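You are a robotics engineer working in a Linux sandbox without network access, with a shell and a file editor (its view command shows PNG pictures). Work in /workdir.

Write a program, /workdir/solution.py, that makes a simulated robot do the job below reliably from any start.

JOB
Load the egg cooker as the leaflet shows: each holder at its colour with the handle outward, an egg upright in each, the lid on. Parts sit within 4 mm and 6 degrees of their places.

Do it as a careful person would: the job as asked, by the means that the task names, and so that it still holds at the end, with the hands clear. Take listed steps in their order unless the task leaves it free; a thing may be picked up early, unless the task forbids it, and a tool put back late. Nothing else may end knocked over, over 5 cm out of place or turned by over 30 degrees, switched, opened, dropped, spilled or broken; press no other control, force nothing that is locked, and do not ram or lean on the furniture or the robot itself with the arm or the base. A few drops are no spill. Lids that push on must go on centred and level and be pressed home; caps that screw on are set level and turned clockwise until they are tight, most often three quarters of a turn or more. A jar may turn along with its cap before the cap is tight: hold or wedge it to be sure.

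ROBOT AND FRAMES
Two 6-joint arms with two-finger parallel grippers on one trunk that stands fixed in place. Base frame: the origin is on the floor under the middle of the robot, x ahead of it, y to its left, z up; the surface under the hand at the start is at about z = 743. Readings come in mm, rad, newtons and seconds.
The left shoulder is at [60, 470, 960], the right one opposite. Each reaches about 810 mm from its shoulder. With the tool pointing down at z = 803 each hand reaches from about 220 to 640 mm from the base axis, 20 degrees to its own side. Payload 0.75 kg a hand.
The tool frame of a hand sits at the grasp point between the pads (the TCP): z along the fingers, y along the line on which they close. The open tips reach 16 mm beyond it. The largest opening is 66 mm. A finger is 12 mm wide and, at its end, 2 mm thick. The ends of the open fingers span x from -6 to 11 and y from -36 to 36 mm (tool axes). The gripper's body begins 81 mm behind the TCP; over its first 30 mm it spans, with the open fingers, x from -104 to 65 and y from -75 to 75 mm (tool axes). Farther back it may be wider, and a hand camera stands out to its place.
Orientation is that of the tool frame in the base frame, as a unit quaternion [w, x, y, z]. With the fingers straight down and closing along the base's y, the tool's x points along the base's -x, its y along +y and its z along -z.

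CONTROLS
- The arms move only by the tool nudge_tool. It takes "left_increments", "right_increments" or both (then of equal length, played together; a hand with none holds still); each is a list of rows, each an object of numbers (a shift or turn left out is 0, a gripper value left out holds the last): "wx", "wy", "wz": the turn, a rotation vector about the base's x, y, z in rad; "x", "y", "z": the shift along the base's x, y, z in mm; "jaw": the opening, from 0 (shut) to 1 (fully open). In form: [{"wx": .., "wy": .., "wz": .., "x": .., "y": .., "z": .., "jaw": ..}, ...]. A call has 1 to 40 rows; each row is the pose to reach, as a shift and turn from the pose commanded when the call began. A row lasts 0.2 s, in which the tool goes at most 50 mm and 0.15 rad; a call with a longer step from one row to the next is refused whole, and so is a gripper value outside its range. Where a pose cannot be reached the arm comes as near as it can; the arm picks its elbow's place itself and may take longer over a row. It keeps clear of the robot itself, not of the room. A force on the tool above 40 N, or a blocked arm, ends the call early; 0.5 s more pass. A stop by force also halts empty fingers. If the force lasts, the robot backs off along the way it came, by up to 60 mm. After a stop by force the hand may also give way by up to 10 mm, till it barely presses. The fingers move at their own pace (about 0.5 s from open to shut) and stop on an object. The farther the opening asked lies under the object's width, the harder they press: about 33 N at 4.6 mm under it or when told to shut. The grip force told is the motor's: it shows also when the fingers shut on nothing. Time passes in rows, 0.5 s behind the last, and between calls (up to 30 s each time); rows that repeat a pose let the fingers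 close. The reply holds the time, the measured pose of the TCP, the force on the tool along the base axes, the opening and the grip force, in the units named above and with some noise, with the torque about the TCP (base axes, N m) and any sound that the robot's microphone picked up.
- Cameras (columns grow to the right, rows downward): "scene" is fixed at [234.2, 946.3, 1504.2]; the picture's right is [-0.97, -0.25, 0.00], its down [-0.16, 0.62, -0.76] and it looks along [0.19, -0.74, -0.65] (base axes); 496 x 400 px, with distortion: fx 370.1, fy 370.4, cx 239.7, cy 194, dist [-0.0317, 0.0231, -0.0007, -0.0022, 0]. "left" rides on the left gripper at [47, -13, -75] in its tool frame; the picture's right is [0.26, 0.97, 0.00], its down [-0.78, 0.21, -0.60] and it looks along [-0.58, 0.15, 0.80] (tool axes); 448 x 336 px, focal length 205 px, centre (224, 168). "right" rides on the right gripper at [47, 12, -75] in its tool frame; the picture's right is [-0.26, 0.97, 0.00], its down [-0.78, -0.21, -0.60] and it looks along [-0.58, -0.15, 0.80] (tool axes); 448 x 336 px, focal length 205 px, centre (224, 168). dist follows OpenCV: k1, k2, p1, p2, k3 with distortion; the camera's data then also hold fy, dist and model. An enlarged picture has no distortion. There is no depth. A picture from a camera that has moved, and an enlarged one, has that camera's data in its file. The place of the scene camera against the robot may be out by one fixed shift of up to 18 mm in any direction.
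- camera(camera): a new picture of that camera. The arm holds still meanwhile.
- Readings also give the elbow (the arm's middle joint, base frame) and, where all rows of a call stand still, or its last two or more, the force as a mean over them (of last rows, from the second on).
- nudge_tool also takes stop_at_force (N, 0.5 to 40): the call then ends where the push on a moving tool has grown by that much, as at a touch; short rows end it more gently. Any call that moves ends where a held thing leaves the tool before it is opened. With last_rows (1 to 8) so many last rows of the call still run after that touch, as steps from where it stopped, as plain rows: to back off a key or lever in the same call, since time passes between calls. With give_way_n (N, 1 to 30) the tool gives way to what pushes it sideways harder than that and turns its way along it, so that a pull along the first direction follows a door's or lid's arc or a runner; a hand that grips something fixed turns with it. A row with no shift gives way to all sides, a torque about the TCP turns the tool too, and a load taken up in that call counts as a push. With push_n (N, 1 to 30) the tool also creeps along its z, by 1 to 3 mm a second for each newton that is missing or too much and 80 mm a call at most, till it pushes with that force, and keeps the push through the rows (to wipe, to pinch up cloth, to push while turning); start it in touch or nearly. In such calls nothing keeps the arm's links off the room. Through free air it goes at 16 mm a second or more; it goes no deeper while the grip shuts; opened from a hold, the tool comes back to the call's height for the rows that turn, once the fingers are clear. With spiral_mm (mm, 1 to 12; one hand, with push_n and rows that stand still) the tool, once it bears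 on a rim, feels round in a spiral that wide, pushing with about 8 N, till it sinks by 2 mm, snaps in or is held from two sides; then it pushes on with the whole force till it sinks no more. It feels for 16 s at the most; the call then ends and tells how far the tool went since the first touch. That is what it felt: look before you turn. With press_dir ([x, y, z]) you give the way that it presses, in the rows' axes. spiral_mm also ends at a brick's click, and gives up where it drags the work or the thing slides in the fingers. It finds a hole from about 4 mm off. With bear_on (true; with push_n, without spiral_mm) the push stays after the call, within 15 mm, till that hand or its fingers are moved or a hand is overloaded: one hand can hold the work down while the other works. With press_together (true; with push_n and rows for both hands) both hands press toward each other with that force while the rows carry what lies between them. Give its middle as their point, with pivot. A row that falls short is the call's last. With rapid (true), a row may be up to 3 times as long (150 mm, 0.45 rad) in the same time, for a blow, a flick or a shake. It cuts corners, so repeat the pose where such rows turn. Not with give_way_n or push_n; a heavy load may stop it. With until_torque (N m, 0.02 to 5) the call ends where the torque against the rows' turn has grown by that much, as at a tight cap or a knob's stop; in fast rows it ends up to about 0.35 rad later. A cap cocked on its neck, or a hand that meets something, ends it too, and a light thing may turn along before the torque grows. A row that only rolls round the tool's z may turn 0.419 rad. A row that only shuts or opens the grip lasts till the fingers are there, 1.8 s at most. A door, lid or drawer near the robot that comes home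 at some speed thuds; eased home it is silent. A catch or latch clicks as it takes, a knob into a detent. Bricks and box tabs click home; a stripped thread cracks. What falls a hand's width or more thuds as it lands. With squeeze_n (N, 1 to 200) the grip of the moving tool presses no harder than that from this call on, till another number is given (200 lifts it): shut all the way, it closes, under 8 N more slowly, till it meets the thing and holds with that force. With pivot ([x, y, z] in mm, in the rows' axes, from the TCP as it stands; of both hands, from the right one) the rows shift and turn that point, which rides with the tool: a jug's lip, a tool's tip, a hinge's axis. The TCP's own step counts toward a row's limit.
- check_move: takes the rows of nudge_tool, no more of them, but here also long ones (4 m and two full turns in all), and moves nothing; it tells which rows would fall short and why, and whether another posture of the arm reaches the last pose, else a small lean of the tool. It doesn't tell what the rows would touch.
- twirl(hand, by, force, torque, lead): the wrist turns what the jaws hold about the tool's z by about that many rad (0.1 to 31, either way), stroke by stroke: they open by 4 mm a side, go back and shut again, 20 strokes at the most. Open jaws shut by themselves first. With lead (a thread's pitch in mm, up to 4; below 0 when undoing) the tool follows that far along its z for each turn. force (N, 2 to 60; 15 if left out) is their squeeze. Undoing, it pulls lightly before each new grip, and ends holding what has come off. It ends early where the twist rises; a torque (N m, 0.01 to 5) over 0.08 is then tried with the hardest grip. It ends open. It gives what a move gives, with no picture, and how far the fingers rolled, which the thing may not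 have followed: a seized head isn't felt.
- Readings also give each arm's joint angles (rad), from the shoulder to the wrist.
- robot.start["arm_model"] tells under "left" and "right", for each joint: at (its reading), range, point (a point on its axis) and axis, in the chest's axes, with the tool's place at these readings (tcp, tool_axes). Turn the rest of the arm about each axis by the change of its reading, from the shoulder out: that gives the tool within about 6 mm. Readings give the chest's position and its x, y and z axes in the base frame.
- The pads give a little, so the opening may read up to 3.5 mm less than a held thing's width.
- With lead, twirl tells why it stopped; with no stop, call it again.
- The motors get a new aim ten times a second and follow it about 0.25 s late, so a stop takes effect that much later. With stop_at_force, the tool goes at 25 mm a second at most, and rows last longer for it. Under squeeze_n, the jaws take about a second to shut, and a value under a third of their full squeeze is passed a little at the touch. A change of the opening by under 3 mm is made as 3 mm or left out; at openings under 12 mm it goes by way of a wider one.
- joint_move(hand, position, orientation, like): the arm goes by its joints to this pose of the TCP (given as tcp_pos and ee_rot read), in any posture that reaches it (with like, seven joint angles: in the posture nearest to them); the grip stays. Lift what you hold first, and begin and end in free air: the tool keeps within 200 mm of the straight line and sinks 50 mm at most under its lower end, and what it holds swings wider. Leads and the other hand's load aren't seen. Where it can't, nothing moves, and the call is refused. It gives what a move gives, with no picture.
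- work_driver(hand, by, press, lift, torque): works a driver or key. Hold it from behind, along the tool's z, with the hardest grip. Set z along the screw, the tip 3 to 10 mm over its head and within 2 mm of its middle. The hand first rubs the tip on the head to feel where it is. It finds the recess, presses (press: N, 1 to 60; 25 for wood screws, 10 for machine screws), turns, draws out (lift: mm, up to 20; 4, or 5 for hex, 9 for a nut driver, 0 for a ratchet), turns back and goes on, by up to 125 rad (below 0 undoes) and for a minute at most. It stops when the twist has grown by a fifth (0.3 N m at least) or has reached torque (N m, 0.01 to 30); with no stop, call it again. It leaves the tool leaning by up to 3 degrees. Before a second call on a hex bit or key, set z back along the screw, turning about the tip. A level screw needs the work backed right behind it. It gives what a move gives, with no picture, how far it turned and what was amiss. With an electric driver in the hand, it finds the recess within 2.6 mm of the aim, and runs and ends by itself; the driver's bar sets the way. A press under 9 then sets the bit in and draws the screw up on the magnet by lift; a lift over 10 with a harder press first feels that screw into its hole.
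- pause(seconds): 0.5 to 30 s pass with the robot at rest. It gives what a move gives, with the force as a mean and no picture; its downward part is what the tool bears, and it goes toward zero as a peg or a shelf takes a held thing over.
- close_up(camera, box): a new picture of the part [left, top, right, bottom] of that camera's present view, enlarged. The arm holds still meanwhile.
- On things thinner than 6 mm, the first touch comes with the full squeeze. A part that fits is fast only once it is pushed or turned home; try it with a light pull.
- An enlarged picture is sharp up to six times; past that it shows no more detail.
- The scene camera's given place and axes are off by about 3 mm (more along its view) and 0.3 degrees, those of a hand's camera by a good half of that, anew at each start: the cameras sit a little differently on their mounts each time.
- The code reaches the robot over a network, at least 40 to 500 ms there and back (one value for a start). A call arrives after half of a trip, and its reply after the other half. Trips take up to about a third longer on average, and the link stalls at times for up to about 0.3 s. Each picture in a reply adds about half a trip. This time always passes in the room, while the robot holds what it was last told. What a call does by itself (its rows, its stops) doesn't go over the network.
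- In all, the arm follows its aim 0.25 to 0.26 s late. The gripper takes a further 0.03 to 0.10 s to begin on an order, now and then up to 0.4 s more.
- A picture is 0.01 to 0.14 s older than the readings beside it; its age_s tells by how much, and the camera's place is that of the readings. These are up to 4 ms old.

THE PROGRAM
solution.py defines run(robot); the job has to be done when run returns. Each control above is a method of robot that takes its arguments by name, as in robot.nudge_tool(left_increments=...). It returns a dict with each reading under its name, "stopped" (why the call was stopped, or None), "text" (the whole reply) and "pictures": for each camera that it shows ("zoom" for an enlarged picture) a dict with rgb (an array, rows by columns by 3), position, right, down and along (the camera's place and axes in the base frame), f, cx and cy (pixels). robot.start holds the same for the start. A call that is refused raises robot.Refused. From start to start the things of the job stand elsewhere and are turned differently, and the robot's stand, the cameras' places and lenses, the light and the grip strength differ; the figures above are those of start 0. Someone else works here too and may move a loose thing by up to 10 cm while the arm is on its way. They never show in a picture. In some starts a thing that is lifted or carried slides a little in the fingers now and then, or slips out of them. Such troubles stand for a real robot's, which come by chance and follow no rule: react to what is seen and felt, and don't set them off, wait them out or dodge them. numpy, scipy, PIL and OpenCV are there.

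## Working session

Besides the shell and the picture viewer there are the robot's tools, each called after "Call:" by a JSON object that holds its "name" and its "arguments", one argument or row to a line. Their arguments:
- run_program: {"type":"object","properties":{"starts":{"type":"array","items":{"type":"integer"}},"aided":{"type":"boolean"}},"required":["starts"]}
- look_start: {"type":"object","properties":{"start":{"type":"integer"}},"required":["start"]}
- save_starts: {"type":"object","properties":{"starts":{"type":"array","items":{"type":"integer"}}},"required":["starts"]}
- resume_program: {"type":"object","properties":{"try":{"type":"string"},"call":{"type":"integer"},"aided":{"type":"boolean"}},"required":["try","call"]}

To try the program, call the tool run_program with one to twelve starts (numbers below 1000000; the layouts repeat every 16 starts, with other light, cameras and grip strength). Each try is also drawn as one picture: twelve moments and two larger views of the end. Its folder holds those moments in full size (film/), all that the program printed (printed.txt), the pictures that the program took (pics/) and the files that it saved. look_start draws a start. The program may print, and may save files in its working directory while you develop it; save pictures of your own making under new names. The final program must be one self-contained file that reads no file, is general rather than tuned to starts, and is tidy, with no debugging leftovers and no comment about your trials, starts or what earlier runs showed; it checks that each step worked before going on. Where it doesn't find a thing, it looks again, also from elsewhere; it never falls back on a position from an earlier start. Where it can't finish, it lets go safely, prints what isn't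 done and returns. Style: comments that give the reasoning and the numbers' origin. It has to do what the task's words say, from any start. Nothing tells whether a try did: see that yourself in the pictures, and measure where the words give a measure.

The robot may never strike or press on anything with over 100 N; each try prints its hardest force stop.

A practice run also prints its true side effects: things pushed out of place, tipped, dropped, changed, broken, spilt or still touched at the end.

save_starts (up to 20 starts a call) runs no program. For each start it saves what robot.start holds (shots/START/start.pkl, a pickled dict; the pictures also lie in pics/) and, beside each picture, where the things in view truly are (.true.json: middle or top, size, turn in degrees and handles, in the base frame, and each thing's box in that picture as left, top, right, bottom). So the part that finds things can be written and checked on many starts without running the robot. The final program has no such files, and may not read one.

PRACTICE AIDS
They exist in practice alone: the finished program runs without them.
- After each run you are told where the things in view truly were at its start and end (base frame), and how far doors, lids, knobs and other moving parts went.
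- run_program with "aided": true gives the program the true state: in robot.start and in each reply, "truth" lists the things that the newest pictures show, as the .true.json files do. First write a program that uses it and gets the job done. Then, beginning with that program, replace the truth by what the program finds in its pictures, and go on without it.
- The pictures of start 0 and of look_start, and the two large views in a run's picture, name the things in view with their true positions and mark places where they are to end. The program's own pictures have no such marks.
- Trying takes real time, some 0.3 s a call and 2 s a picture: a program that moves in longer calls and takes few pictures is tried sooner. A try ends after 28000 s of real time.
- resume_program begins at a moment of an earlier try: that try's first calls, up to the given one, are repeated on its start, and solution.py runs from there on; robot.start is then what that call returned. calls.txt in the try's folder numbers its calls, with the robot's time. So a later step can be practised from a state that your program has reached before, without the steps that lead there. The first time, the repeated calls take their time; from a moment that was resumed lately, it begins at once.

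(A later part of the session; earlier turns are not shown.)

```bash
cd /workdir && sed -n 600,1190p solution.py | head -c 29500
```

```text
class Belief:
    """A Kalman filter over the errors of all frames, six numbers to a frame."""

    def __init__(self):
        self.errors = np.zeros(0)
        self.covariance = np.zeros((0, 0))

    def new_slot(self):
        self.errors = np.pad(self.errors, (0, 6))
        self.covariance = np.pad(self.covariance, (0, 6))
        return np.arange(len(self.errors) - 6, len(self.errors))

    def predict(self, camera, frame):
        """The frame's pose as the camera should see it, and its derivatives by the errors."""
        expected = inv(camera.pose) @ frame.pose
        slopes = np.zeros((6, len(self.errors)))
        for index in np.union1d(camera.slots(), frame.slots()):
            self.errors[index] += 1e-5
            slopes[:, index] = untwist(inv(camera.pose @ expected) @ frame.pose) / 1e-5
            self.errors[index] -= 1e-5
        return expected, slopes

    def correct(self, slopes, spread, step, information):
        """Take in a fit that moved a predicted pose with covariance `spread` by `step`."""
        gain = self.covariance @ slopes.T @ inv(spread)
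        self.errors += gain @ step
        self.covariance -= gain @ (spread - inv(inv(spread) + information)) @ gain.T
        self.covariance = (self.covariance + self.covariance.T) / 2


def doubt(level, height, tilt, yaw):
    """Standard deviations of a pose's six numbers, from mm and degrees."""
    return np.array([level, level, height, tilt * DEG, tilt * DEG, yaw * DEG])


class Frame:
    """A pose relative to a parent frame (None for the base), with an error that is estimated."""

    def __init__(self, belief, parent, base, deviation):
        self.belief, self.slot = belief, belief.new_slot()
        self.parent, self.base = parent, base
        self.fade(0, deviation)

    @property
    def local(self):
        return self.base @ cached_twist(tuple(self.belief.errors[self.slot]))

    @property
    def pose(self):
        return self.parent.pose @ self.local if self.parent else self.local

    def slots(self):
        return np.r_[self.parent.slots(), self.slot] if self.parent else self.slot

    def attach(self, parent, pose):
        """From now on the frame rides on `parent`, starting from `pose` in the base frame."""
        self.parent, self.base = parent, inv(parent.pose) @ pose
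        self.fade(0, np.zeros(6))

    def loosen(self, deviation, axes=None):
        """Add doubt, along and about its own axes or those of another pose in the base frame."""
        axes = np.eye(4) if axes is None else inv(self.pose) @ axes
        turn, lever = axes[:3, :3], np.cross(axes[:3, 3], axes[:3, :3].T).T
        factor = np.block([[turn, lever], [0 * turn, turn]]) * deviation
        self.belief.covariance[np.ix_(self.slot, self.slot)] += factor @ factor.T

    def fade(self, kept, deviation):
        """Forget the error's estimate but for the share `kept`."""
        self.belief.errors[self.slot] *= kept
        self.belief.covariance[self.slot] *= kept
        self.belief.covariance[:, self.slot] *= kept
        self.loosen(np.sqrt(1 - kept ** 2) * deviation)


class Thing(Frame):
    def __init__(self, shape, parent, pose):
        super().__init__(parent.belief, parent, inv(parent.pose) @ pose, np.zeros(6))
        self.shape = shape
        self.votes = Counter()  # a holder's colour as the pictures have shown it
        self.tries = 0          # how often the robot has set about moving it

    @property
    def colour(self):
        return max(self.votes, key=self.votes.get, default=None)

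    @property
    def in_cooker(self):
        return is_of_cooker(self.parent)

    @property
    def middle(self):
        return moved(self.pose, self.shape.corners).mean(0)

    def surroundings(self, margin):
        """The corners of a box round the thing."""
        corners = moved(self.pose, self.shape.corners)
        return corners + margin * np.sign(corners - self.middle)

    def __str__(self):
        return f"{self.colour} holder" if self.colour else NAMES[self.shape]


def is_of_cooker(frame):
    """Whether the frame is the cooker, or a thing that it carries."""
    return isinstance(frame, Thing) and (frame.shape is COOKER or frame.in_cooker)


WORK_AREA = (190, -720, 950, 860)   # x and y from and to: what the arms reach, and a little more
SPOTS = lattice(np.arange(230, 860, 40), np.arange(-560, 780, 40), [0])     # for searching it
FIT_NOISE = doubt(0.2, 0.3, 0.15, 0.1)  # what the models' own errors leave open in one picture
# How far a thing may slide, in the tool's axes: mainly along the pads and round the closing line.
SLIDE = np.array([3, 0.2, 3, 1.5 * DEG, 6 * DEG, 1 * DEG])
# Shares of samples that lie on an edge.  A true fit has 0.6 even in a poor picture, but a wide
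# search finds as much in clutter.  Beyond a clean fit there is no need to search on.
GOOD_FIT, SURE_FIT, CLEAN_FIT = 0.55, 0.7, 0.88


def around(spot, half_width):
    return np.r_[spot[:2] - half_width, spot[:2] + half_width]


def handle_colour(view, pose, blockers):
    handle = KNOB + lattice((-3, 3), (-2, 2), (-6, 0, 6))
    ring = circle(0, 0, RING, 23, 12)[:, :3]
    colours = (view.colour(moved(pose, points), blockers) for points in (handle, ring))
    return colour_name(*colours, 0.42)      # its upright faces get half the light of a level one


class World:
    """The things found so far, and the means to find and follow them in pictures."""

    def __init__(self):
        self.belief = Belief()
        self.table = Frame(self.belief, None, shift(z=743), doubt(0, 10, 0, 0))
        self.things = []
        self.vacated = {}   # shape: the place from which such a thing has last gone
        self.unseen = np.ones(len(SPOTS))   # the chance that a missing thing there was overlooked

    def all(self, shape):
        return [thing for thing in self.things if thing.shape is shape]

    @property
    def height(self):
        return self.table.pose[2, 3]

    def forget(self, thing):
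        self.things.remove(thing)
        self.vacated[thing.shape] = np.r_[thing.middle[:2], self.height]
        self.unseen[:] = 1

    def is_new_colour(self, name, but=None):
        return name and name not in [thing.colour for thing in self.things if thing is not but]

    def blockers(self, view, but=None):
        back = inv(view.camera.pose)
        return [(thing.shape, back @ thing.pose) for thing in self.things if thing is not but]

    def share_in_view(self, view, thing):
        pose = inv(view.camera.pose) @ thing.pose
        return (len(view.visible(thing.shape, pose, self.blockers(view, thing)))
                / len(thing.shape.seen_from(inv(pose)[:3, 3])))

    def match(self, view, thing, seek=True):
        """Fit the thing to a picture.  Returns the fit's merit (0 if the thing is not there, 1 for
        a clean fit just where expected), its number of hits, the pose, and the arguments for
        correcting the belief."""
        expected, slopes = self.belief.predict(view.camera, thing)
        spread = slopes @ self.belief.covariance @ slopes.T + np.diag(FIT_NOISE ** 2)
        # Distance comes from apparent size, which blur and bevels falsify by about 0.15 mm a side.
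        sight = inv(expected)[:3, 3] * 0.15 / thing.shape.radius
        spread[:3, :3] += np.outer(sight, sight)
        blockers, fits = self.blockers(view, thing), []
        restarts = view.seek(thing.shape, expected, spread, blockers) if seek else ()
        for start in itertools.chain([expected], restarts):
            pose, information, quality, hits = view.fit(thing.shape, start, expected, spread, blockers)
            step = untwist(inv(expected) @ pose)
            surprise = step @ inv(spread) @ step    # 6 is usual for six numbers
            merit = quality ** 2 * np.exp(-surprise / 25)
            fits.append((merit * hits ** 0.5, merit, quality, hits, surprise, pose, step, information))
            if len(fits) > 1 and quality > CLEAN_FIT:
                break
        _, merit, quality, hits, surprise, pose, step, information = max(fits, key=lambda fit: fit[0])
        needed = SURE_FIT if len(fits) > 4 and thing.shape is COOKER else GOOD_FIT
        good = quality >= needed and hits >= 20 and surprise < 40
        return good * merit, hits, pose, (slopes, spread, step, information)

    def observe(self, view, thing, nudged=False, seek=True):
        """Correct all estimates by a picture of the thing; False if it is not where expected.

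        With `nudged` it may have been pushed or have slid a little, if that fits better by more
        than chance explains for so many samples.
        """
        merit, _, pose, correction = self.match(view, thing, seek)
        if nudged and merit < 0.7:
            before = self.belief.covariance.copy()
            if thing.parent is self.table and tilt_of(thing.pose) < 5 * DEG:
                thing.loosen(doubt(6, 0, 0, 6))
            elif thing.parent is self.table or thing.in_cooker:
                thing.loosen(doubt(4, 4, 5, 5), shift(*thing.middle))
            elif thing.parent is view.camera.parent:
                thing.loosen(SLIDE, thing.parent.pose @ shift(*TIP))
            else:   # the hand's camera tells how it is held, so the hand is off across this view
                thing.parent.loosen(doubt(5, 0, 0, 0), view.camera.pose)
            loose = self.match(view, thing)
            if merit < loose[0] * (1 - 2.3 / np.sqrt(loose[1] + 1)):
                merit, _, pose, correction = loose
            else:
                self.belief.covariance = before
        if merit:
            self.belief.correct(*correction)
        if merit and thing.shape is HOLDER and not thing.tries:     # later the hand shades it
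            name = handle_colour(view, pose, self.blockers(view, thing))
            if self.is_new_colour(name, thing):
                thing.votes[name] += view.focal / pose[2, 3]
        return merit > 0

    def candidates(self, view, shape, rest, area):
        """Places and turns on the table at which the picture resembles the shape, best first."""
        back, skin = inv(view.camera.pose), moved(rest, shape.skin)
        radius = norm(skin[:, :2], axis=1).max()
        period = shape.period if rest is shape.rests[0] else 2 * np.pi
        step = 4 if radius < 60 else 6
        yaws = np.arange(0, period or 1e-3, 1.5 * step / radius)
        if shape in (LEAFLET, COOKER):      # their print faces the robot, more or less
            yaws = yaws[np.sin(yaws) < (-0.6 if shape is LEAFLET else 0)]
        side = 24 * step    # within a patch this wide the shape shows the same edges
        offsets = lattice(*[np.arange(0, side, step) - side / 2] * 2, [0])
        found = []
        for x, y in lattice(np.arange(area[0], area[2], side), np.arange(area[1], area[3], side)):
            middle = np.array([x + side / 2, y + side / 2, self.height])
            places = middle + offsets
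            usable = view.is_free(moved(back, places + (0, 0, min(skin[:, 2].max(), 30))))
            for thing in self.things:
                if {thing.shape, shape} != {EGG, BOARD}:
                    local = moved(inv(thing.pose), places + (0, 0, 10))
                    usable &= ((local < thing.shape.low) | (local > thing.shape.high)).any(1)
            if not usable.any():
                continue
            places, slides = places[usable], np.float32(offsets[usable] @ back[:3, :3].T)
            for yaw in yaws:
                pose = back @ flat(*middle, yaw) @ rest
                edges = shape.seen_from(inv(pose)[:3, 3], 1 + len(shape.edges) // 100)
                points = np.repeat(slides[:, None], len(edges), 1)
                points += np.float32(moved(pose, edges[:, :3]))
                blur = 0.55 * step * view.focal / max(pose[2, 3], 100)
                scores = view.agreement(pose, edges, points, blur)
                found += [(scores[k], *places[k], yaw)
                          for k in np.argsort(-scores)[:2 if period else 60]]
        chosen = []
        for _, x, y, z, yaw in sorted(found, reverse=True)[:3000]:
            if all(np.hypot(x - a, y - b) > 2.5 * step
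                   or abs(wrapped(yaw - c, period or 1)) * radius > 5 * step for a, b, c in chosen):
                chosen.append((x, y, yaw))
                yield back @ flat(x, y, z, yaw) @ rest

    def discover(self, view, shape, wanted, area):
        """Add up to `wanted` things of this shape that are on the table and not yet known.

        Once such a thing has gone from where it was, toppled ones are looked for as well, and
        leaning ones near that place.
        """
        fits, blockers, searches = [], self.blockers(view), [(shape.rests[0], area)]
        if shape in self.vacated:
            searches += [(rest, area) for rest in shape.rests[1:]]
            searches += [(lean, around(self.vacated[shape], 140)) for lean in shape.leans]
        for rest, patch in searches:
            deviation = doubt(8, 4, 0.3, 8) if rest is shape.rests[0] else doubt(7, 7, 6, 6)
            spread = np.diag(deviation ** 2)
            for pose in itertools.islice(self.candidates(view, shape, rest, patch), 8 + 8 * wanted):
                start = next(view.seek(shape, pose, spread / 6, blockers), pose)
                pose, _, quality, hits = view.fit(shape, start, pose, spread, blockers)
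                fits.append((quality ** 2 * hits, pose, spread, rest))
        for _, pose, spread, rest in sorted(fits, key=lambda fit: -fit[0]):
            # Those taken meanwhile may hide parts of this one, so it is judged anew.
            pose, _, quality, hits = view.fit(shape, pose, pose, spread / 9, self.blockers(view))
            needed = 0.3 * len(shape.seen_from(inv(pose)[:3, 3]))
            if hits >= needed and quality >= (SURE_FIT if hits < 150 else GOOD_FIT):
                wanted -= self.admit(view, shape, rest, pose)
            if not wanted:
                break

    def admit(self, view, shape, rest, pose):
        """Make a thing of a fit if its colour is right and its place is free."""
        blockers, height = self.blockers(view), self.height
        if any(rest is lean for lean in shape.leans):   # any angle is possible, so the fit's holds
            rest = shape.grounded(view.camera.pose @ pose)
        found, upright = view.camera.pose @ pose @ inv(rest), rest is shape.rests[0]
        deviation = doubt(30, 0.3, 0.1, 10) if upright else doubt(30, 2, 4, 10)
        if shape is HOLDER and not self.is_new_colour(handle_colour(view, pose, blockers)):
            return False
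        if shape is EGG:
            inside = moved(pose, 0.7 * EGG.skin + (0, 0, 9))
            seen = view.is_free(inside) & ~view.blocked(inside, blockers)
            if seen.mean() < 0.3 or is_shell(view.colours(inside[seen])).mean() < 0.85:
                return False
            if any((np.abs((inv(board.pose) @ found)[:2, 3]) < BOARD.high[:2]).all()
                   for board in self.all(BOARD)):
                height += EGG_IN_BOARD if upright else 2 * EGG_IN_BOARD
                if EGG in self.vacated:     # after a fall it may lean in its hole
                    deviation = doubt(30, 2, 12, 10)
        eye = view.camera.pose[:3, 3]   # slide it along the line of sight onto what it stands on
        place = eye + (found[:3, 3] - eye) * (height - eye[2]) / (found[2, 3] - eye[2])
        standing = flat(*place, yaw_of(found)) @ rest
        others = [thing for thing in self.things if {thing.shape, shape} != {EGG, BOARD}]
        middle = moved(standing, shape.corners).mean(0)
        if (clearance(moved(standing, shape.skin)[None], others)[0] < -4
                or any(norm(thing.middle - middle) < 30 for thing in others)):
            return False
        thing = Thing(shape, self.table, standing)
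        thing.loosen(deviation, shift(*middle))
        if not self.observe(view, thing, seek=False):
            return False
        self.things.append(thing)
        return True


def clearance(points, things, limit=25.0):
    """For each set of points, its least distance from the things' solids, up to `limit`."""
    flat_points = points.reshape(-1, 3)
    x, y, z = columns = np.ascontiguousarray(flat_points.T, np.float32)
    lowest, highest = columns.min(1), columns.max(1)
    nearest = np.full(len(flat_points), limit, np.float32)
    for shape, pose in [(thing.shape, thing.pose) for thing in things] + [(PEDESTAL, np.eye(4))]:
        corners = moved(pose, shape.corners)
        low, high = corners.min(0) - limit, corners.max(0) + limit
        if (low < highest).all() and (high > lowest).all():
            near = np.flatnonzero((z < high[2]) & (x > low[0]) & (x < high[0])
                                  & (y > low[1]) & (y < high[1]))
            nearest[near] = np.minimum(nearest[near],
                                       shape.distance(moved(inv(pose), flat_points[near])))
    return nearest.reshape(points.shape[:-1]).min(-1)


# ---------------------------------------------------------------------------- cameras and arms

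class Camera(Frame):
    def __init__(self, robot, name, belief, parent, deviation):
        picture = robot.start["pictures"][name]
        pose = camera_pose(picture)
        super().__init__(belief, parent, inv(parent.pose) @ pose if parent else pose, deviation)
        self.robot, self.name = robot, name
        self.focal, self.centre = picture["f"], np.array([picture["cx"], picture["cy"]])
        self.size = np.array(picture["rgb"].shape[1::-1])

    def view(self, points, per_mm):
        """A picture of the points with so many pixels to a mm, stitched from close-ups."""
        seen = moved(inv(self.pose), points)
        pixels = seen[:, :2] / np.maximum(seen[:, 2:], 30) * self.focal + self.centre
        zoom = np.clip(per_mm * seen[:, 2].max() / self.focal, 1, 6)   # no detail past six times
        tile = self.size / zoom
        low = np.clip(pixels.min(0), 0, self.size - tile / 2)
        high = np.clip(pixels.max(0), low + tile / 2, self.size)
        counts = np.ceil((high - low) / (0.92 * tile))   # the overlap allows for the distortion
        size, centre = ((high - low) * zoom).astype(int), (self.centre - low) * zoom
        canvas = np.zeros((size[1], size[0], 4), np.uint8)
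        hull = cv2.convexHull(np.float32(pixels))
        for index in lattice(np.arange(counts[0]), np.arange(counts[1])):
            middle = low + (index + 0.5) * (high - low) / counts
            if cv2.pointPolygonTest(hull, middle.tolist(), True) < -0.4 * norm(tile):
                continue
            corner = np.clip(middle - tile / 2, 0, self.size - tile)
            part = np.round(np.r_[corner, corner + tile]).astype(int).tolist()
            picture = self.robot.close_up(camera=self.name, box=part)["pictures"]["zoom"]
            scale = zoom * self.focal / picture["f"]
            offset = centre - 0.5 - scale * (np.array([picture["cx"], picture["cy"]]) - 0.5)
            layer = cv2.warpAffine(cv2.cvtColor(np.uint8(picture["rgb"]), cv2.COLOR_RGB2RGBA),
                                   np.c_[scale * np.eye(2), offset], size.tolist(),
                                   flags=cv2.INTER_CUBIC)
            filled = cv2.erode(layer[..., 3], np.ones((5, 5))) == 255
            canvas[filled] = layer[filled]
        view = View(canvas[..., :3], zoom * self.focal, centre, self)
        view.free &= cv2.erode(canvas[..., 3], np.ones((11, 11))) > 0
        return view


# The arm as `arm_model` describes it: the upper arm is cranked by BEND, the wrist is spherical.
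UPPER_ARM, FOREARM, HAND_LENGTH, BEND = 305.85, 300.0, 199.75, 0.196
LOWEST = np.array([-2.6, -1.7, BEND + 0.16, -2.2, 0.15, -3.04])     # short of the joints' stops,
HIGHEST = np.array([2.6, 1.215, 3.0, 2.2, 2.19, 3.04])              # a straight elbow or wrist
RESERVE = np.array([0.1, 0.025, 0.15, 0.1, 0.1, 0.12])  # plans leave this much for corrections
REACH = 596.0   # from shoulder to wrist, with that reserve
PARKED = np.array([1.3, -0.6, 1.9, 0, 1.5, 0])      # swung outward, clear of the scene's view
SLACK = doubt(0.6, 0.6, 0.1, 0.1)   # what the arm's constant errors leave unexplained at the tool


class Arm(Frame):
    """One arm.  As a frame it is the tool, and its six errors are those of the joint readings.

    Joint angles here leave out the reading's idle third one, and count alike on both sides.
    """

    def __init__(self, robot, world, side):
        sign = 1 if side == "left" else -1
        self.stand = Frame(world.belief, None, shift(60, 470 * sign, 960), doubt(5, 2, 0.5, 0))
        super().__init__(world.belief, self.stand, None, np.repeat([0.7, 2.5], 3) * DEG)
        self.robot, self.world, self.side = robot, world, side
        self.mirror = np.array([-sign, 1, 1, -sign, 1, -sign])
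        self.parked = PARKED * (sign, 1, 1, 1, 1, 1)
        self.held = self.command = None
        self.read(robot.start)
        self.tool = Frame(world.belief, self, np.eye(4), SLACK)
        self.camera = Camera(robot, side, world.belief, self.tool, doubt(1.7, 2.2, 0.2, 0.2))

    def read(self, reply):
        self.reply = reply
        self.reading = np.delete(reply[f"{self.side}_joint angles"], 2) * self.mirror
        self.opening = reply[f"{self.side}_width"]

    @property
    def joints(self):
        return self.reading + self.belief.errors[self.slot]

    @property
    def shoulder(self):
        return self.stand.pose[:3, 3]

    @property
    def pose(self):
        return self.forward(self.joints)[0]

    def forward(self, joints, as_read=False):
        """The tool's pose and the places of the wrist and the elbow, truly or as they are read."""
        turn, lift, bend, roll, pitch, spin = np.moveaxis(joints, -1, 0)
        stand = self.stand.base if as_read else self.stand.pose
        elbow = stand @ about("z", turn) @ about("y", lift + BEND) @ shift(z=UPPER_ARM)
        wrist = elbow @ about("y", bend - BEND) @ shift(z=FOREARM)
        hand = about("z", roll) @ about("y", pitch) @ about("z", spin) @ shift(z=HAND_LENGTH)
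        return wrist @ hand, wrist[..., :3, 3], elbow[..., :3, 3]

    def inverse(self, tool):
        """The joint angles, elbow up; beyond the arm's reach they lie outside the limits."""
        wrist = inv(self.stand.pose) @ tool @ (inv(self.tool.local) @ shift(z=-HAND_LENGTH))
        x, y, z = np.moveaxis(wrist[..., :3, 3], -1, 0)
        bend = np.arccos(np.clip((x * x + y * y + z * z - UPPER_ARM ** 2 - FOREARM ** 2)
                                 / (2 * UPPER_ARM * FOREARM), -1, 1))
        turn = np.arctan2(y, x)
        lift = (np.arctan2(np.hypot(x, y), z)
                - np.arctan2(FOREARM * np.sin(bend), UPPER_ARM + FOREARM * np.cos(bend)))
        hand = about("y", -lift - bend) @ about("z", -turn) @ wrist
        roll = np.arctan2(hand[..., 1, 2], hand[..., 0, 2])
        spin = np.arctan2(hand[..., 2, 1], -hand[..., 2, 0])
        return np.stack([turn, lift - BEND, bend + BEND, roll, tilt_of(hand), spin], -1)

    def allows(self, joints, reserve=1.0):
        reading, margin = joints - self.belief.errors[self.slot], reserve * RESERVE
        return ((reading > LOWEST + margin) & (reading < HIGHEST - margin)).all(-1)

    def nearest_joints(self, tool):
        """Joint angles within the limits that come close to the poses."""
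        errors = self.belief.errors[self.slot]
        joints = self.inverse(self.drawn_in(tool, REACH + 7))
        return np.clip(joints, LOWEST + errors, HIGHEST + errors)

    def drawn_in(self, tool, reach=REACH):
        """The poses, shifted level toward the shoulder as far as the reach demands."""
        wrist = tool[..., :3, 3] - HAND_LENGTH * tool[..., :3, 2] - self.shoulder
        out = norm(wrist[..., :2], axis=-1)
        excess = np.maximum(out - np.sqrt(np.maximum(reach ** 2 - wrist[..., 2] ** 2, 4e4)), 0)
        return shift(-wrist[..., 0] * excess / out, -wrist[..., 1] * excess / out) @ tool

    def room(self, joints, opening, things):
        """The least distance of the hand and the forearm from the things and the table."""
        tool, wrist, elbow = self.forward(joints)
        points = moved(np.float32(tool), np.float32(hand_skin(opening)))
        rooms = [clearance(points, things), points[..., 2].min(-1) - self.world.height,
                 clearance(np.linspace(wrist, elbow, 9, axis=-2), things, 70) - 45]
        for thing in things:    # a handle is so slim that it could pass between those points
            if thing.shape is HOLDER and norm(tool[:, :3, 3] - thing.middle, axis=1).min() < 200:
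                rooms.append(hand_distance(moved(inv(tool) @ thing.pose, HANDLE), opening) - 1)
        return np.minimum.reduce(rooms)

    def lead(self, joints, directions):
        """By how much the command has to lead the joints, against gravity and friction.

        Weights (kg), softness (rad per N m) and friction (rad) are fitted to slow moves.
        """
        def energy(angles):
            tool, wrist, elbow = self.forward(angles)
            return 0.00981 * (0.86 * elbow[..., 2] + 0.88 * wrist[..., 2] + 0.32 * tool[..., 2, 3])
        load = (energy(joints[:, None] + 1e-4 * np.eye(6)) - energy(joints)[:, None]) / 1e-4
        friction = (3.7, 3.2, 4.5, 2.5, 2, 4.5) + np.abs(load) * (0, 1.25, 1.1, 0, 0, 0)
        return (load * (0, 2.8, 2.8, 4, 4, 0) + directions * friction) / 1000

    def at_ease(self):
        """The command that holds the arm where it is without straining against anything."""
        return np.clip(self.reading + self.lead(self.reading[None], 0)[0], LOWEST, HIGHEST)

    def take_over(self):
        """Command the present pose outright, since rows count from the commanded pose.

        That is unknown at first, and a stop of either arm resets it for both.
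        """
        self.command = self.at_ease()
        pose = self.forward(self.command, as_read=True)[0]
        turn = np.roll(Rotation.from_matrix(pose[:3, :3]).as_quat(), 1)
        try:
            self.read(self.robot.joint_move(
                hand=self.side, position=pose[:3, 3].tolist(), orientation=turn.tolist(),
                like=np.insert(self.command * self.mirror, 2, 0).tolist()))
        except self.robot.Refused:
            self.command = self.reading

    def send(self, commands, opening=None, **options):
        """One call of nudge_tool, with a row for each set of commanded joint angles."""
        poses = self.forward(np.vstack([self.command, commands]), as_read=True)[0]
        steps = np.c_[poses[1:, :3, 3] - poses[0, :3, 3], untwist(poses[1:] @ inv(poses[0]))[:, 3:]]
        jaw = {} if opening is None else {"jaw": float(np.clip(opening / 66, 0, 1))}
        rows = [dict(zip(("x", "y", "z", "wx", "wy", "wz"), row), **jaw) for row in steps.tolist()]
        before = self.reading
        try:
            self.read(self.robot.nudge_tool(**{f"{self.side}_increments": rows}, **options))
            stop = self.reply["stopped"] or next((key for key in self.reply if "reach" in key), "")
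        except self.robot.Refused as refusal:
            stop = refusal
        self.command = commands[-1]
        self.tool.fade(0.98 * np.exp(-norm(self.reading - before)), SLACK)
        if stop:
            self.take_over()
            raise Trouble(f"the {self.side} arm did not finish its move: {stop}")

    def in_rows(self, start, path, pace, turn):
        """Joint angles along a path, so dense that the tool goes and turns no more than this."""
        track = [start]
        for goal in path:
            poses = self.forward(np.linspace(track[-1], goal, 21))[0]
            steps = untwist(inv(poses[:-1]) @ poses[1:])
            rows = 20 * max(norm(steps[:, :3], axis=1).max() / pace,
                            norm(steps[:, 3:], axis=1).max() / turn)
            track += list(np.linspace(track[-1], goal, int(rows) + 2)[1:])
        return np.array(track)

    def follow(self, path, pace, opening=None):
        """Move through true joint angles, with the tool going up to `pace` mm in a row."""
        if not self.allows(np.array(path), -0.4).all():
            raise Trouble(f"the {self.side} arm cannot reach that pose")
        track = self.in_rows(self.joints, path, pace, 0.09) - self.belief.errors[self.slot]
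        directions = np.clip(np.diff(track, axis=0) / 0.001, -1, 1)
        commands = np.clip(track[1:] + self.lead(track[1:], directions), LOWEST, HIGHEST)
        commands = self.in_rows(self.command, commands, 48, 0.13)[1:]   # a row's own limits
        # A call's turn is a single rotation vector, so it has to stay well under half a turn.
        for part in np.array_split(commands, np.ceil(len(commands) / 26)):
            self.send(part, opening)

    def settle(self, tool, points, tolerance, keen=(0, 0, 0)):
        """Correct the pose until these points of the tool are within `tolerance` of their aims.

        Height counts half, and a miss along the direction `keen` threefold.
        """
        goal, extra = self.inverse(tool), 0
        for attempt in range(14):
            miss = moved(tool, points) - moved(self.tool.pose, points)
            miss = np.maximum(norm(miss * (1, 1, 0.5), axis=1), 3 * np.abs(miss @ keen))
            if miss.max() < tolerance * max(1, attempt / 7):    # friction scatters by about 0.6 mm
                break
            before = goal - self.joints
            self.follow([goal + extra], 10)
            after = goal - self.joints      # a joint that sticks is urged on
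            extra = np.w
```

```bash
cd /workdir && n=$(grep -n "after = goal - self.joints" solution.py | cut -d: -f1); sed -n "$n,1640p" solution.py | head -c 29800
```

```text
            after = goal - self.joints      # a joint that sticks is urged on
            extra = np.where(before * after > 0, extra + np.clip(0.6 * after, -0.003, 0.003), 0)

    def press(self, tool, depth):
        """Aim below a pose, by the joints that a force from below would load.

        Aiming straight down would bend the wrist on as well and drag the thing by about 2 mm.
        """
        joints = self.inverse(tool)
        slopes = (self.forward(joints + 1e-4 * np.eye(6))[0][:, 2, 3]
                  - self.forward(joints)[0][2, 3]) / 1e-4
        self.follow([joints - depth * slopes / (slopes @ slopes)], 3)

    def grip(self, opening, **options):
        """Work the fingers.  They shake the arm, which would creep if it were under strain."""
        self.send(self.at_ease()[None])
        self.send(np.tile(self.command, (3, 1)), opening, **options)

    def hide(self, view, opening=None):
        """Leave out of a view what this arm covers in it."""
        back = inv(view.camera.pose)
        for finger in finger_sections(opening or self.opening, FINGER[:, 0]):
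            for piece in np.concatenate([finger[:-1], finger[1:]], 1):
                view.cover(moved(back @ self.tool.pose, piece), 6)
        if view.camera is not self.camera:
            view.cover(moved(back @ self.tool.pose, HAND.skin), 6)
            _, wrist, elbow = self.forward(self.joints)
            for link in moved(back, np.array([[wrist, elbow], [elbow, self.shoulder]])):
                view.cover(link, 45 * view.focal / max(link[:, 2].min(), 200))

    def look(self):
        picture = self.robot.camera(camera=self.side)["pictures"][self.side]
        view = View(picture["rgb"], self.camera.focal, self.camera.centre, self.camera)
        self.hide(view)
        return view


# ------------------------------------------------------------------------------------ planning

def pinch(tips, width, azimuths, cost=0.0, beyond=0.0, leans=range(-78, 79, 6), rolls=(0,)):
    """Grasps round one place of the finger tips' middle: records of tool pose, width and cost.

    The fingers close along one of the `azimuths` and reach `beyond` that place.  The tool leans
    about the closing line by one of the `leans`, and across it by one of the `rolls` (degrees).
    """
    azimuth, lean, roll = lattice(azimuths, leans, rolls).T * DEG
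    grasps = np.zeros(len(lean), [("pose", float, (4, 4)), ("width", float), ("cost", float)])
    grasps["pose"] = (shift(*tips) @ about("z", azimuth) @ about("x", roll)
                      @ about("y", np.pi + lean) @ shift(z=beyond) @ shift(*-TIP))
    grasps["width"] = width
    grasps["cost"] = cost + np.minimum((np.c_[lean / 40, roll / 18] / DEG) ** 2, 4).sum(1)
    return grasps


def egg_pinch(short, roll):
    """Grasps of an egg whose finger tips end so many mm short of its waist, if they hold.

    At the upper tip the shell slopes by 2.1 degrees a mm and by nearly half the roll.  The pads'
    friction bears a slope of about 25 degrees, and an egg that slides in them comes nearer to that.
    """
    slope = 2.1 * (short - 3) + 0.45 * abs(roll)
    width = 43 + (roll / 20) ** 2 - (short - 3) ** 2 / 20
    return pinch((0, 0, EGG_WAIST + short / 2), width, [0] if slope < 21.5 else [],
                 1.5 + (slope / 6) ** 2, -short / 2, range(-48, 61, 6), [roll])


def by_the_tips(shape, pinches):
    """Those of the grasps in which nothing but the finger tips touches the thing."""
    grasps = np.concatenate(pinches)
    skin = moved(grasps["pose"], hand_skin(grasps["width"] + 10))
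    return grasps[shape.distance(skin.reshape(-1, 3)).reshape(len(grasps), -1).min(1) > 1.5]


def hooks(shape, opening):
    """Poses, from a standing shape, of a holder that is laid over to serve as a rake: a corner of
    its base dips 8 mm into the opening, and all else stays clear.  Behind an egg, which has no
    opening, its ring comes down like a scoop: 7 mm clear of it and 4 mm above the table."""
    if shape is EGG:
        azimuth, tilt = lattice(np.arange(0, 360, 15), (66, 74)).T * DEG
        return (about("z", azimuth) @ shift(0, 28.5, 4 + RING * np.cos(tilt)) @ about("x", tilt)
                @ shift(0, 25, -RING))
    past, *angles = lattice((-12, 9), np.arange(0, 360, 12), (85, 72), np.arange(45, 360, 90)).T
    azimuth, tilt, roll = np.array(angles) * DEG
    poses = (shift(*opening) @ about("z", azimuth) @ shift(0, past, -8) @ about("x", tilt)
             @ shift(y=np.hypot(25, 25)) @ about("z", roll))
    skin = np.vstack([box_skin(corners, 2) for corners in shape.boxes])
    skin = skin[(norm((skin - opening)[:, :2], axis=1) > RING_HOLE) & (skin[:, 2] > opening[2] - 3)]
    return [pose for pose in poses if HOLDER.distance(moved(inv(pose), skin)).min() > 2.5]


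OPENINGS = {HOLDER: lattice([0], [0], [RING]), GRID: lattice(COLUMNS, (-ROW, ROW), [GRID_WALL]),
            EGG: np.zeros((1, 3))}
GRASPS = {shape: by_the_tips(shape, pinches) for shape, pinches in {
    GUARD: [pinch((0, 0, 20), 4, [0]), pinch((0, 0, 22), 44, [90], 3)],
    GRID: [pinch((0, 0, 36), 4, [0]), pinch((0, 0, 40), 44, [90], 3, 4)]
    + [pinch((11 * side, 0, 41), 4, [0], 2) for side in SIDES],
    # A handle's broad faces give the safer hold: its narrow ones are mostly rounding.
    HOLDER: [pinch(KNOB - (0, 0, 2), 12, [0, 180], 0, 4),
             pinch(KNOB - (0, 0, 2), 18, [90, 270], 1.5, 4)],
    LID: [pinch((0, 0, 24), 22, range(0, 180, 15), 0, 4)],
    EGG: [pinch((0, 0, EGG_WAIST), 43, [0], 0, 5),
          pinch((0, 0, EGG_WAIST + 1), 43, [0], 1, 2, range(-48, 49, 6), range(-12, 13, 6))],
}.items()}
# Spare grasps for tight spots: a grid by a pair of its walls; a holder by its plates, or its handle
# higher up or a little askew; an egg aslant and above its waist, or from its side if it lies.
SPARE_GRASPS = {shape: by_the_tips(shape, pinches) for shape, pinches in {
    GRID: [pinch((35 * side, 37, 14), 16, [90, 270], 6) for side in SIDES]
    + [pinch((68, 0, 14), 24, [0, 180], 6)],
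    HOLDER: [pinch((0, 0, RING - 1), 50, range(0, 360, 90), 5, 3, range(-180, 180, 10))]
    + [pinch((17 * i, 17 * j, RING / 2), RING, [0], 2, 0, range(-180, 180, 12), (-90, 90))
       for i in SIDES for j in SIDES]
    + [pinch(KNOB + (0, 0, up), width, np.add(faces, skew), cost + abs(skew) / 3, 4)
       for width, faces, cost in ((12, (0, 180), 1.5), (18, (90, 270), 3))
       for up, skew in ((4, 0), (0, -6), (0, 6))],
    EGG: [egg_pinch(short, roll) for short in (3, 6, 8.5, 10, 11.5) for roll in range(-36, 37, 3)]
    + [pinch((0, 0, EGG_WAIST + 1), 43, [0], cost, beyond, side * np.arange(66, 115, 8),
             range(-24, 25, 12)) for side in SIDES for cost, beyond in ((0, 1), (2, -4))],
}.items()}
WIDE_GAP, NARROW_GAP = 24.0, 6.0    # fingers wider than a thing: with room enough, and at least
REGRASP = 2.5   # what setting a thing down and taking it anew costs in itself


class Place:
    """Where a thing stands or is to stand, relative to the frame that carries it.

    The last `depth` mm of the way there are a close fit, whose mouth may be set off a little.
    Above them the thing keeps `aside`.
    """

    def __init__(self, shape, parent, local, depth=0.0, aside=(0, 0, 0)):
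        self.shape, self.parent, self.local, self.depth = shape, parent, local, depth
        self.in_cooker = is_of_cooker(parent)
        self.gap = NARROW_GAP * (1 if self.in_cooker else 2)
        self.mouth, self.aside = np.zeros(3), parent.pose[:3, :3] @ aside
        under = PEDESTAL.high[0] + 15 - moved(self.pose, shape.corners)[:, 0].min()
        self.aside[0] += max(under, 0)

    @property
    def pose(self):
        return self.parent.pose @ self.local

    def turns(self):
        """The turns about z with which the thing stands there just as well."""
        step = self.shape.period or (5 if self.in_cooker else 15) * DEG
        return about("z", np.arange(0, 359 * DEG, step))

    def error(self, thing):
        """How far the thing's middle is from its place there, in mm, and its turn in degrees."""
        middle = shift(z=self.shape.high[2] / 2)
        pose = inv(self.pose @ middle) @ thing.pose @ middle
        yaw = wrapped(yaw_of(pose), self.shape.period) if self.shape.period else 0
        return untwist(pose @ about("z", yaw - yaw_of(pose))) / doubt(1, 1, 1, 1)


class Planner:
    """Chooses grasps and ways that the arms can reach and that keep clear of all known things."""

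    def __init__(self, world, arms):
        self.world, self.arms = world, arms

    def others(self, thing):
        return [other for other in self.world.things if thing not in (other, other.parent)]

    def cruise(self):
        """The height at which things pass over all but the leaflet, even if not yet found."""
        carried = next((arm.held for arm in self.arms if arm.held), None)
        tops = [thing.surroundings(0)[:, 2].max() for thing in self.others(carried)
                if thing.shape is not LEAFLET]
        unknown = HOLDER if self.world.all(LEAFLET) else LEAFLET
        return 22 + max(tops + [self.world.height + unknown.high[2]])

    def way_up(self, arm, tools, place):
        """The tool poses along which a held thing leaves its place: [..., step, pose]."""
        first = place.depth + 10
        last = max(self.cruise() - place.pose[2, 3], first + 12)
        rises = np.r_[0, first, np.linspace(first + 8, last, 5)]
        aside = np.outer(rises > first, place.aside)
        poses = shift(aside[:, 0], aside[:, 1], rises) @ tools[..., None, :, :]
        poses[..., 2:, :, :] = arm.drawn_in(poses[..., 2:, :, :], REACH + (4 if arm.held else 0))
        return poses

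    def way_back(self, arm, tools):
        """The tool poses along which the empty hand leaves a grasp: back, then up."""
        back = tools[..., None, :, :] @ shift(z=-np.array([0.0, 20, 45]))
        last = back[..., 2:, :, :]
        rise = np.maximum(self.cruise() + 20 - last[..., 2, 3], 20) * (0.4, 1)
        return np.concatenate([back, arm.drawn_in(shift(z=rise) @ last)], -3)

    def access(self, arm, thing, place, holds, widths):
        """The cost of taking or leaving the thing at the place: [turn, hold].

        A plan uses up the joints' reserve only as a last resort.  Once the thing is in the hand,
        that reserve is free, and so are 2 mm of the models' room.
        """
        overdraft, least = (0, -3) if arm.held else (15, -1)
        tools = place.pose @ place.turns()[:, None] @ holds
        costs, others = np.full(tools.shape[:2], np.inf), self.others(thing)
        turn, hold = np.nonzero(arm.allows(arm.inverse(tools), 0.2))
        if not len(turn):
            return costs
        back, up = self.way_back(arm, tools[turn, hold]), self.way_up(arm, tools[turn, hold], place)
        joints = arm.inverse(np.concatenate([back, up], 1))
        gaps = np.repeat([place.gap, 0], [back.shape[1], up.shape[1]])
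        room = np.where(arm.allows(joints, 0.2).all(1), 25.0, -np.inf)
        for step, gap in enumerate(gaps):
            alive = np.flatnonzero(room > least)
            for some in (alive[k:k + 400] for k in range(0, len(alive), 400)):  # to save memory
                room[some] = np.minimum(
                    room[some], arm.room(joints[some, step], widths[hold[some]] + gap, others))
        # Where the arm has to draw in as it lifts, the thing needs room beside its straight way.
        poses = up[:, 2:] @ inv(holds)[hold, None]
        sway = norm(poses[..., :2, 3] - place.pose[:2, 3] - place.aside[:2], axis=-1)
        check = (sway > 1) & (room > least)[:, None]
        if check.any():
            check[check] = clearance(moved(poses[check], thing.shape.skin), others) < 6 + least
            room[check.any(1)] = -np.inf
        # The hand follows its path to within about 3 mm, so coming closer than 8 mm has a cost.  So
        # has a nearly straight elbow, with which the hand creeps by as much while the fingers work.
        risks = (np.maximum(8 - room, 0) / 3.6) ** 3 + (0.42 / (joints[:, 0, 2] - BEND + 1e-3)) ** 3
        risks += overdraft * ~arm.allows(joints).all(1)
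        costs[turn, hold] = np.where(room > least, risks, np.inf)
        return costs

    def options(self, thing, place, grasps):
        """The cost of each grasp at the place, and the best turn for it: [arm, grasp] each."""
        costs = np.array([self.access(arm, thing, place, grasps["pose"], grasps["width"])
                          for arm in self.arms])
        return costs.min(1) + grasps["cost"] / 2, costs.argmin(1)

    def grasps_for(self, thing, places):
        """The usual grasps, and the best of the spare ones where the usual ones do poorly."""
        grasps, spare = GRASPS[thing.shape], SPARE_GRASPS.get(thing.shape)
        for place in places:
            if spare is not None and self.options(thing, place, grasps)[0].min() > 4:
                costs = self.options(thing, place, spare)[0].min(0)
                grasps = np.concatenate([grasps, spare[np.argsort(costs)[:30]]])
        return grasps

    def widest_gap(self, arm, thing, tool, width):
        """How much wider than the thing the fingers have room to open at a grasp."""
        gaps, others = np.linspace(NARROW_GAP, WIDE_GAP, 7), self.others(thing)
        joints = arm.inverse(self.way_back(arm, tool)[:3])
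        roomy = [arm.room(joints, width + gap, others).min() > 3 for gap in gaps]
        return max(gaps[np.logical_and.accumulate(roomy)], default=NARROW_GAP)

    def blindness(self, arm, shape, grasps):
        """A cost for each grasp in which the hand's camera sees too little to aim the thing."""
        if shape is EGG:    # it sits right before the camera in every grasp
            return np.zeros(len(grasps))
        camera = arm.camera
        view = View(np.zeros((*camera.size[::-1], 3)), camera.focal, camera.centre, camera)
        arm.hide(view, grasps["width"][0])
        seen = [len(view.visible(shape, pose, [])) for pose in inv(grasps["pose"] @ camera.local)]
        return (np.maximum(90 - np.array(seen), 0) / 22) ** 2

    def free_spots(self, thing):
        """A few roomy spots on the table at which the thing can be set down and taken anew."""
        others, radius = self.others(thing), norm(thing.shape.high - thing.shape.low) / 2
        spots = lattice(np.arange(200, 620, 15), np.arange(-450, 600, 15), [self.world.height])
        room = clearance(spots[:, None] + lattice([0], [0], (3, 20, 60, 100)), others, 200) - radius
        reaches = np.array([norm(spots[:, :2] - arm.shoulder[:2], axis=1) for arm in self.arms])
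        chosen = []
        for reach in [reaches.max(0)] * 3 + [reaches.min(0)] * 2:   # for both arms, then for either
            cost = (np.maximum(reach - 540, 0) + 2 * np.maximum(60 - room, 0)
                    + 0.05 * norm(spots - thing.pose[:3, 3], axis=1))
            cost[room < 15] = np.inf
            for spot in chosen:
                cost[norm(spots - spot, axis=1) < 55] = np.inf
            if np.isfinite(cost.min()):
                chosen.append(spots[cost.argmin()])
        return chosen

    def stops(self, thing):
        """Places on the table for the thing: upright, and lying too if it lies now."""
        rests = thing.shape.rests
        lying = max(rests, key=lambda rest: rest[2, :3] @ thing.pose[2, :3])
        for spot in self.free_spots(thing):
            for yaw in np.arange(0, 360, 30) * DEG:
                if yaw < (thing.shape.period or 1e-3):
                    yield Place(thing.shape, self.world.table, flat(*spot[:2], 0, yaw))
                if lying is not rests[0]:
                    yield Place(thing.shape, self.world.table, flat(*spot[:2], 0, yaw) @ lying)

    def first_leg(self, thing, start, goal):
        """How to move the thing next: the arm, the grasp, and the goal or a place on the way."""
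        grasps = self.grasps_for(thing, (start, goal))
        taking, turns = self.options(thing, start, grasps)
        blind = [self.blindness(arm, thing.shape, grasps) for arm in self.arms]
        places, leaving = [goal], self.options(thing, goal, grasps)[0][None] + blind
        costs = taking + leaving
        for stop in self.stops(thing):
            if not costs.min() > taking.min() + leaving[0].min() + REGRASP + 1:
                break
            places.append(stop)
            leaving = np.vstack([leaving, self.options(thing, stop, grasps)[0][None]])
            onward = np.r_[0, np.full(len(places) - 1, np.inf)][:, None, None]
            for _ in range(3):  # the cost from each stop on, by way of up to three in all
                legs = leaving[1:] + (leaving + onward).min(0)
                onward[1:] = REGRASP + legs.min((1, 2), keepdims=True)
            costs = taking + leaving + onward
        if not np.isfinite(costs.min()):
            raise Trouble(f"no hand can bring the {thing} to its place")
        target, arm, index = np.unravel_index(costs.argmin(), costs.shape)
        grasp = grasps[index].copy()
        grasp["pose"] = start.turns()[turns[arm, index]] @ grasp["pose"]
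        return self.arms[arm], grasp, places[target]

    def overreach(self, point):
        """By how much a point is beyond the 700 mm in which any grasp reaches it."""
        return min(norm(point - arm.shoulder) for arm in self.arms) - 700

    def needs_raking(self, thing):
        place = Place(thing.shape, thing.parent, thing.local)
        return (thing.shape in OPENINGS and thing.parent is self.world.table
                and self.options(thing, place, self.grasps_for(thing, [place]))[0].min() == np.inf)

    def drags(self, thing, rake, hook, costs):
        """Straight ways on which a hooked rake draws the thing nearer: the rake's places along
        each, and its cost by [arm, grasp], given the `costs` of hooking."""
        shape, others = thing.shape, [other for other in self.others(thing) if other is not rake]
        handle = shape.skin[shape.skin[:, 2] == shape.high[2]].mean(0, keepdims=True)
        both = np.vstack([shape.skin, moved(hook, HOLDER.skin)])
        for heading in about("z", np.arange(0, 360, 15) * DEG)[:, :3, 0]:
            if shape is EGG and heading @ unit(hook[:3, 2] * (1, 1, 0)) < 0.99:
                continue
            steps, worst = shift(*np.outer(heading, np.arange(0, 181, 30))), costs
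            places = [Place(HOLDER, thing, step @ hook, 8) for step in steps]
            left = [max(self.overreach(point), 0) for point in moved(thing.pose @ steps, handle)]
            for k in range(1, len(steps)):
                if (left[k] >= left[k - 1] or worst.min() == np.inf
                        or clearance(moved(thing.pose @ steps[k], both), others) < 10):
                    break
                worst = np.maximum(worst, self.options(rake, places[k], GRASPS[HOLDER])[0])
                yield places[:k + 1], worst + left[k] / 5 + k / 2

    def raking(self, thing):
        """How to get at a thing that no hand can take: a holder to serve as a rake, the arm, the
        grasp and the rake's places.  With no places that holder is just put out of the way."""
        grasps, least, plan = GRASPS[HOLDER], np.inf, None
        blind = [self.blindness(arm, HOLDER, grasps) for arm in self.arms]
        opening = min(OPENINGS[thing.shape], key=lambda at: self.overreach(moved(thing.pose, at)))
        on_bare_table = tilt_of(thing.pose) < 5 * DEG and thing.local[2, 3] < EGG_IN_BOARD / 2
        usable = hooks(thing.shape, opening) if on_bare_table else []
        for rake in self.world.all(HOLDER):
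            if rake is thing or rake.in_cooker:
                continue
            taking = self.options(rake, Place(HOLDER, rake.parent, rake.local), grasps)[0] + blind
            apart = norm(rake.middle - thing.middle)
            for hook in [*usable, None]:
                ways = [([], apart)] if apart < 170 else []
                if hook is not None:
                    costs = self.options(rake, Place(HOLDER, thing, hook, 8), grasps)[0]
                    promising = (costs + taking).min() < least - 3
                    ways = self.drags(thing, rake, hook, costs) if promising else []
                for places, costs in ways:
                    costs = costs + taking
                    if costs.min() < least:
                        arm, index = np.unravel_index(costs.argmin(), costs.shape)
                        least, plan = costs.min(), (rake, self.arms[arm], grasps[index], places)
        if not plan:
            raise Trouble(f"no hand can get at the {thing}")
        return plan

    def route(self, arm, goal):
        """Joint angles to pass on the way to `goal`, so that the hand and its load stay clear."""
        others, ends = self.others(arm.held), np.array([arm.joints, goal])
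        routes = [[arm.joints, goal]]
        for rise, reach in lattice((30, 70, 130), (REACH, 520, 440)):
            raised = arm.inverse(arm.drawn_in(shift(z=rise) @ arm.forward(ends)[0], reach))
            routes.append([arm.joints, *np.clip(raised, LOWEST + RESERVE, HIGHEST - RESERVE), goal])
        rooms = []
        for route in routes:
            joints = np.vstack([np.linspace(a, b, 3 + int(np.abs(b - a) @ (30, 30, 25, 12, 12, 6)))
                                for a, b in zip(route, route[1:])])
            room = arm.room(joints, 66.0, others)
            if arm.held:
                skin = moved(arm.forward(joints)[0] @ arm.held.local, arm.held.shape.skin)
                room = np.minimum.reduce([room, clearance(skin, others),
                                          skin[..., 2].min(1) - self.world.height])
            rooms.append(room.min())
            if rooms[-1] > min(18, room[0] - 2, room[-1] - 2):
                return route[1:]
        if max(rooms) < 4:
            raise Trouble(f"the {arm.side} arm has no clear way")
        return routes[int(np.argmax(rooms))][1:]

    def viewpoints(self, arm, point):
        """Safe joint angles at which the hand's camera sees the point above its fingers."""
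        azimuth, lean, roll, distance = lattice(
            np.arange(0, 360, 30) * DEG, np.array([12, 28, 44, 58]) * DEG,
            np.arange(0, 360, 45) * DEG, (240, 330, 440)).T
        eyes = shift(*point) @ about("z", azimuth) @ about("y", np.pi - lean) @ shift(z=-distance)
        tools = eyes @ about("z", roll) @ about("x", -20 * DEG) @ inv(arm.camera.local)
        joints = arm.inverse(tools)
        x, y, z = tools[:, :3, 3].T     # the hand stays over the table and away from its shoulder
        good = (arm.allows(joints) & (z > self.cruise() + 40) & (tools[:, 2, 2] < -0.5) & (x > 200)
                & (np.abs(y) < 680) & (norm(tools[:, :2, 3] - arm.shoulder[:2], axis=1) > 220))
        if good.any():
            good[good] = arm.room(joints[good], 66.0, self.world.things) >= 25
        for thing in self.world.all(COOKER) + self.world.all(LEAFLET):
            back = inv(thing.pose)
            good &= ~thing.shape.hides(moved(back, eyes[:, :3, 3]), moved(back, point)[0], 0)
        costs = distance / 100 + 3 * lean + np.abs(joints[:, 5]) / 2
        return joints[good][np.argsort(costs[good], kind="stable")]

    def park(self, but=None):
        for arm in self.arms:
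            if arm is not but and norm(arm.joints - arm.parked) > 0.3:
                arm.follow(self.route(arm, arm.parked), 36)

    def travel(self, arm, joints, opening=None):
        self.park(but=arm)
        arm.follow(self.route(arm, joints), 25 if arm.held else 36, opening)


# ------------------------------------------------------------------------------------- looking

WANTED = {COOKER: 1, LEAFLET: 1, GUARD: 1, GRID: 1, LID: 1, BOARD: 1, EGG: 6, HOLDER: 6}
CELLS = [(x, side) for side in SIDES for x in COLUMNS]
COLOURS = ("black", "white", "blue", "green", "yellow", "red")  # as the leaflet takes them


class Lookout:
    """Finds the things and keeps track of them, with the scene's and the hands' cameras."""

    def __init__(self, robot, planner):
        self.planner, self.world, self.arms = planner, planner.world, planner.arms
        self.scene = Camera(robot, "scene", self.world.belief, None, doubt(10, 10, 0.3, 0.3))

    def overview(self, points, per_mm):
        """The scene camera's picture of the points, without what the arms hide."""
        view = self.scene.view(points, per_mm)
        for arm in self.arms:
            arm.hide(view)
        return view

    def tour(self, point, count, arms=None):
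        """Pictures of a point by the nearest hand, from postures that differ widely."""
        for arm in sorted(arms or self.arms, key=lambda arm: norm(arm.shoulder - point)):
            postures = self.planner.viewpoints(arm, point)
            postures = postures[np.abs(postures[:, 5]) < 2.4]
            if len(postures):
                novelty = np.full(len(postures), np.inf)
                for _ in range(count):
                    posture = postures[novelty.argmax()]
                    novelty = np.minimum(novelty, norm(postures - posture, axis=1))
                    self.planner.travel(arm, posture, 66)
                    yield arm.look()
                return

    def take_in(self, view, but=None):
        """Correct the estimates by all that a picture shows; returns what it should show but
        does not."""
        absent = []
        for thing in self.planner.others(but):
            share = self.world.share_in_view(view, thing) if thing.shape is not LEAFLET else 0
            seen = share > 0.2 and self.world.observe(view, thing)
            per_mm = view.focal / norm(thing.middle - view.camera.pose[:3, 3])
            if not seen and share > 0.7 and per_mm > 0.4:
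                absent.append(thing)
        return absent

    def confirm(self, view, thing):
        """Whether the thing is seen.  What is round it comes first, since that fixes the camera."""
        self.take_in(view, thing)
        return self.world.observe(view, thing, nudged=True)

    def look_again(self, thing):
        """Look for the thing from other sides, and forget it if it is not there.

        Only the table is searched for forgotten things, so in the cooker each look is wider.
        """
        for view in self.tour(thing.middle, 6 if thing.in_cooker else 2):
            if self.confirm(view, thing):
                return True
            thing.loosen(thing.in_cooker * doubt(4, 5, 10, 6), shift(*thing.middle))
        self.world.forget(thing)
        return False

    def close_ups(self, thing):
        """Enlarged pictures of a thing, from four sides on which little of it is hidden."""
        def plain(view):
            self.take_in(view, thing)
            return self.world.share_in_view(view, thing) > 0.4
        for view in itertools.islice(filter(plain, self.tour(thing.middle, 9)), 4):
```

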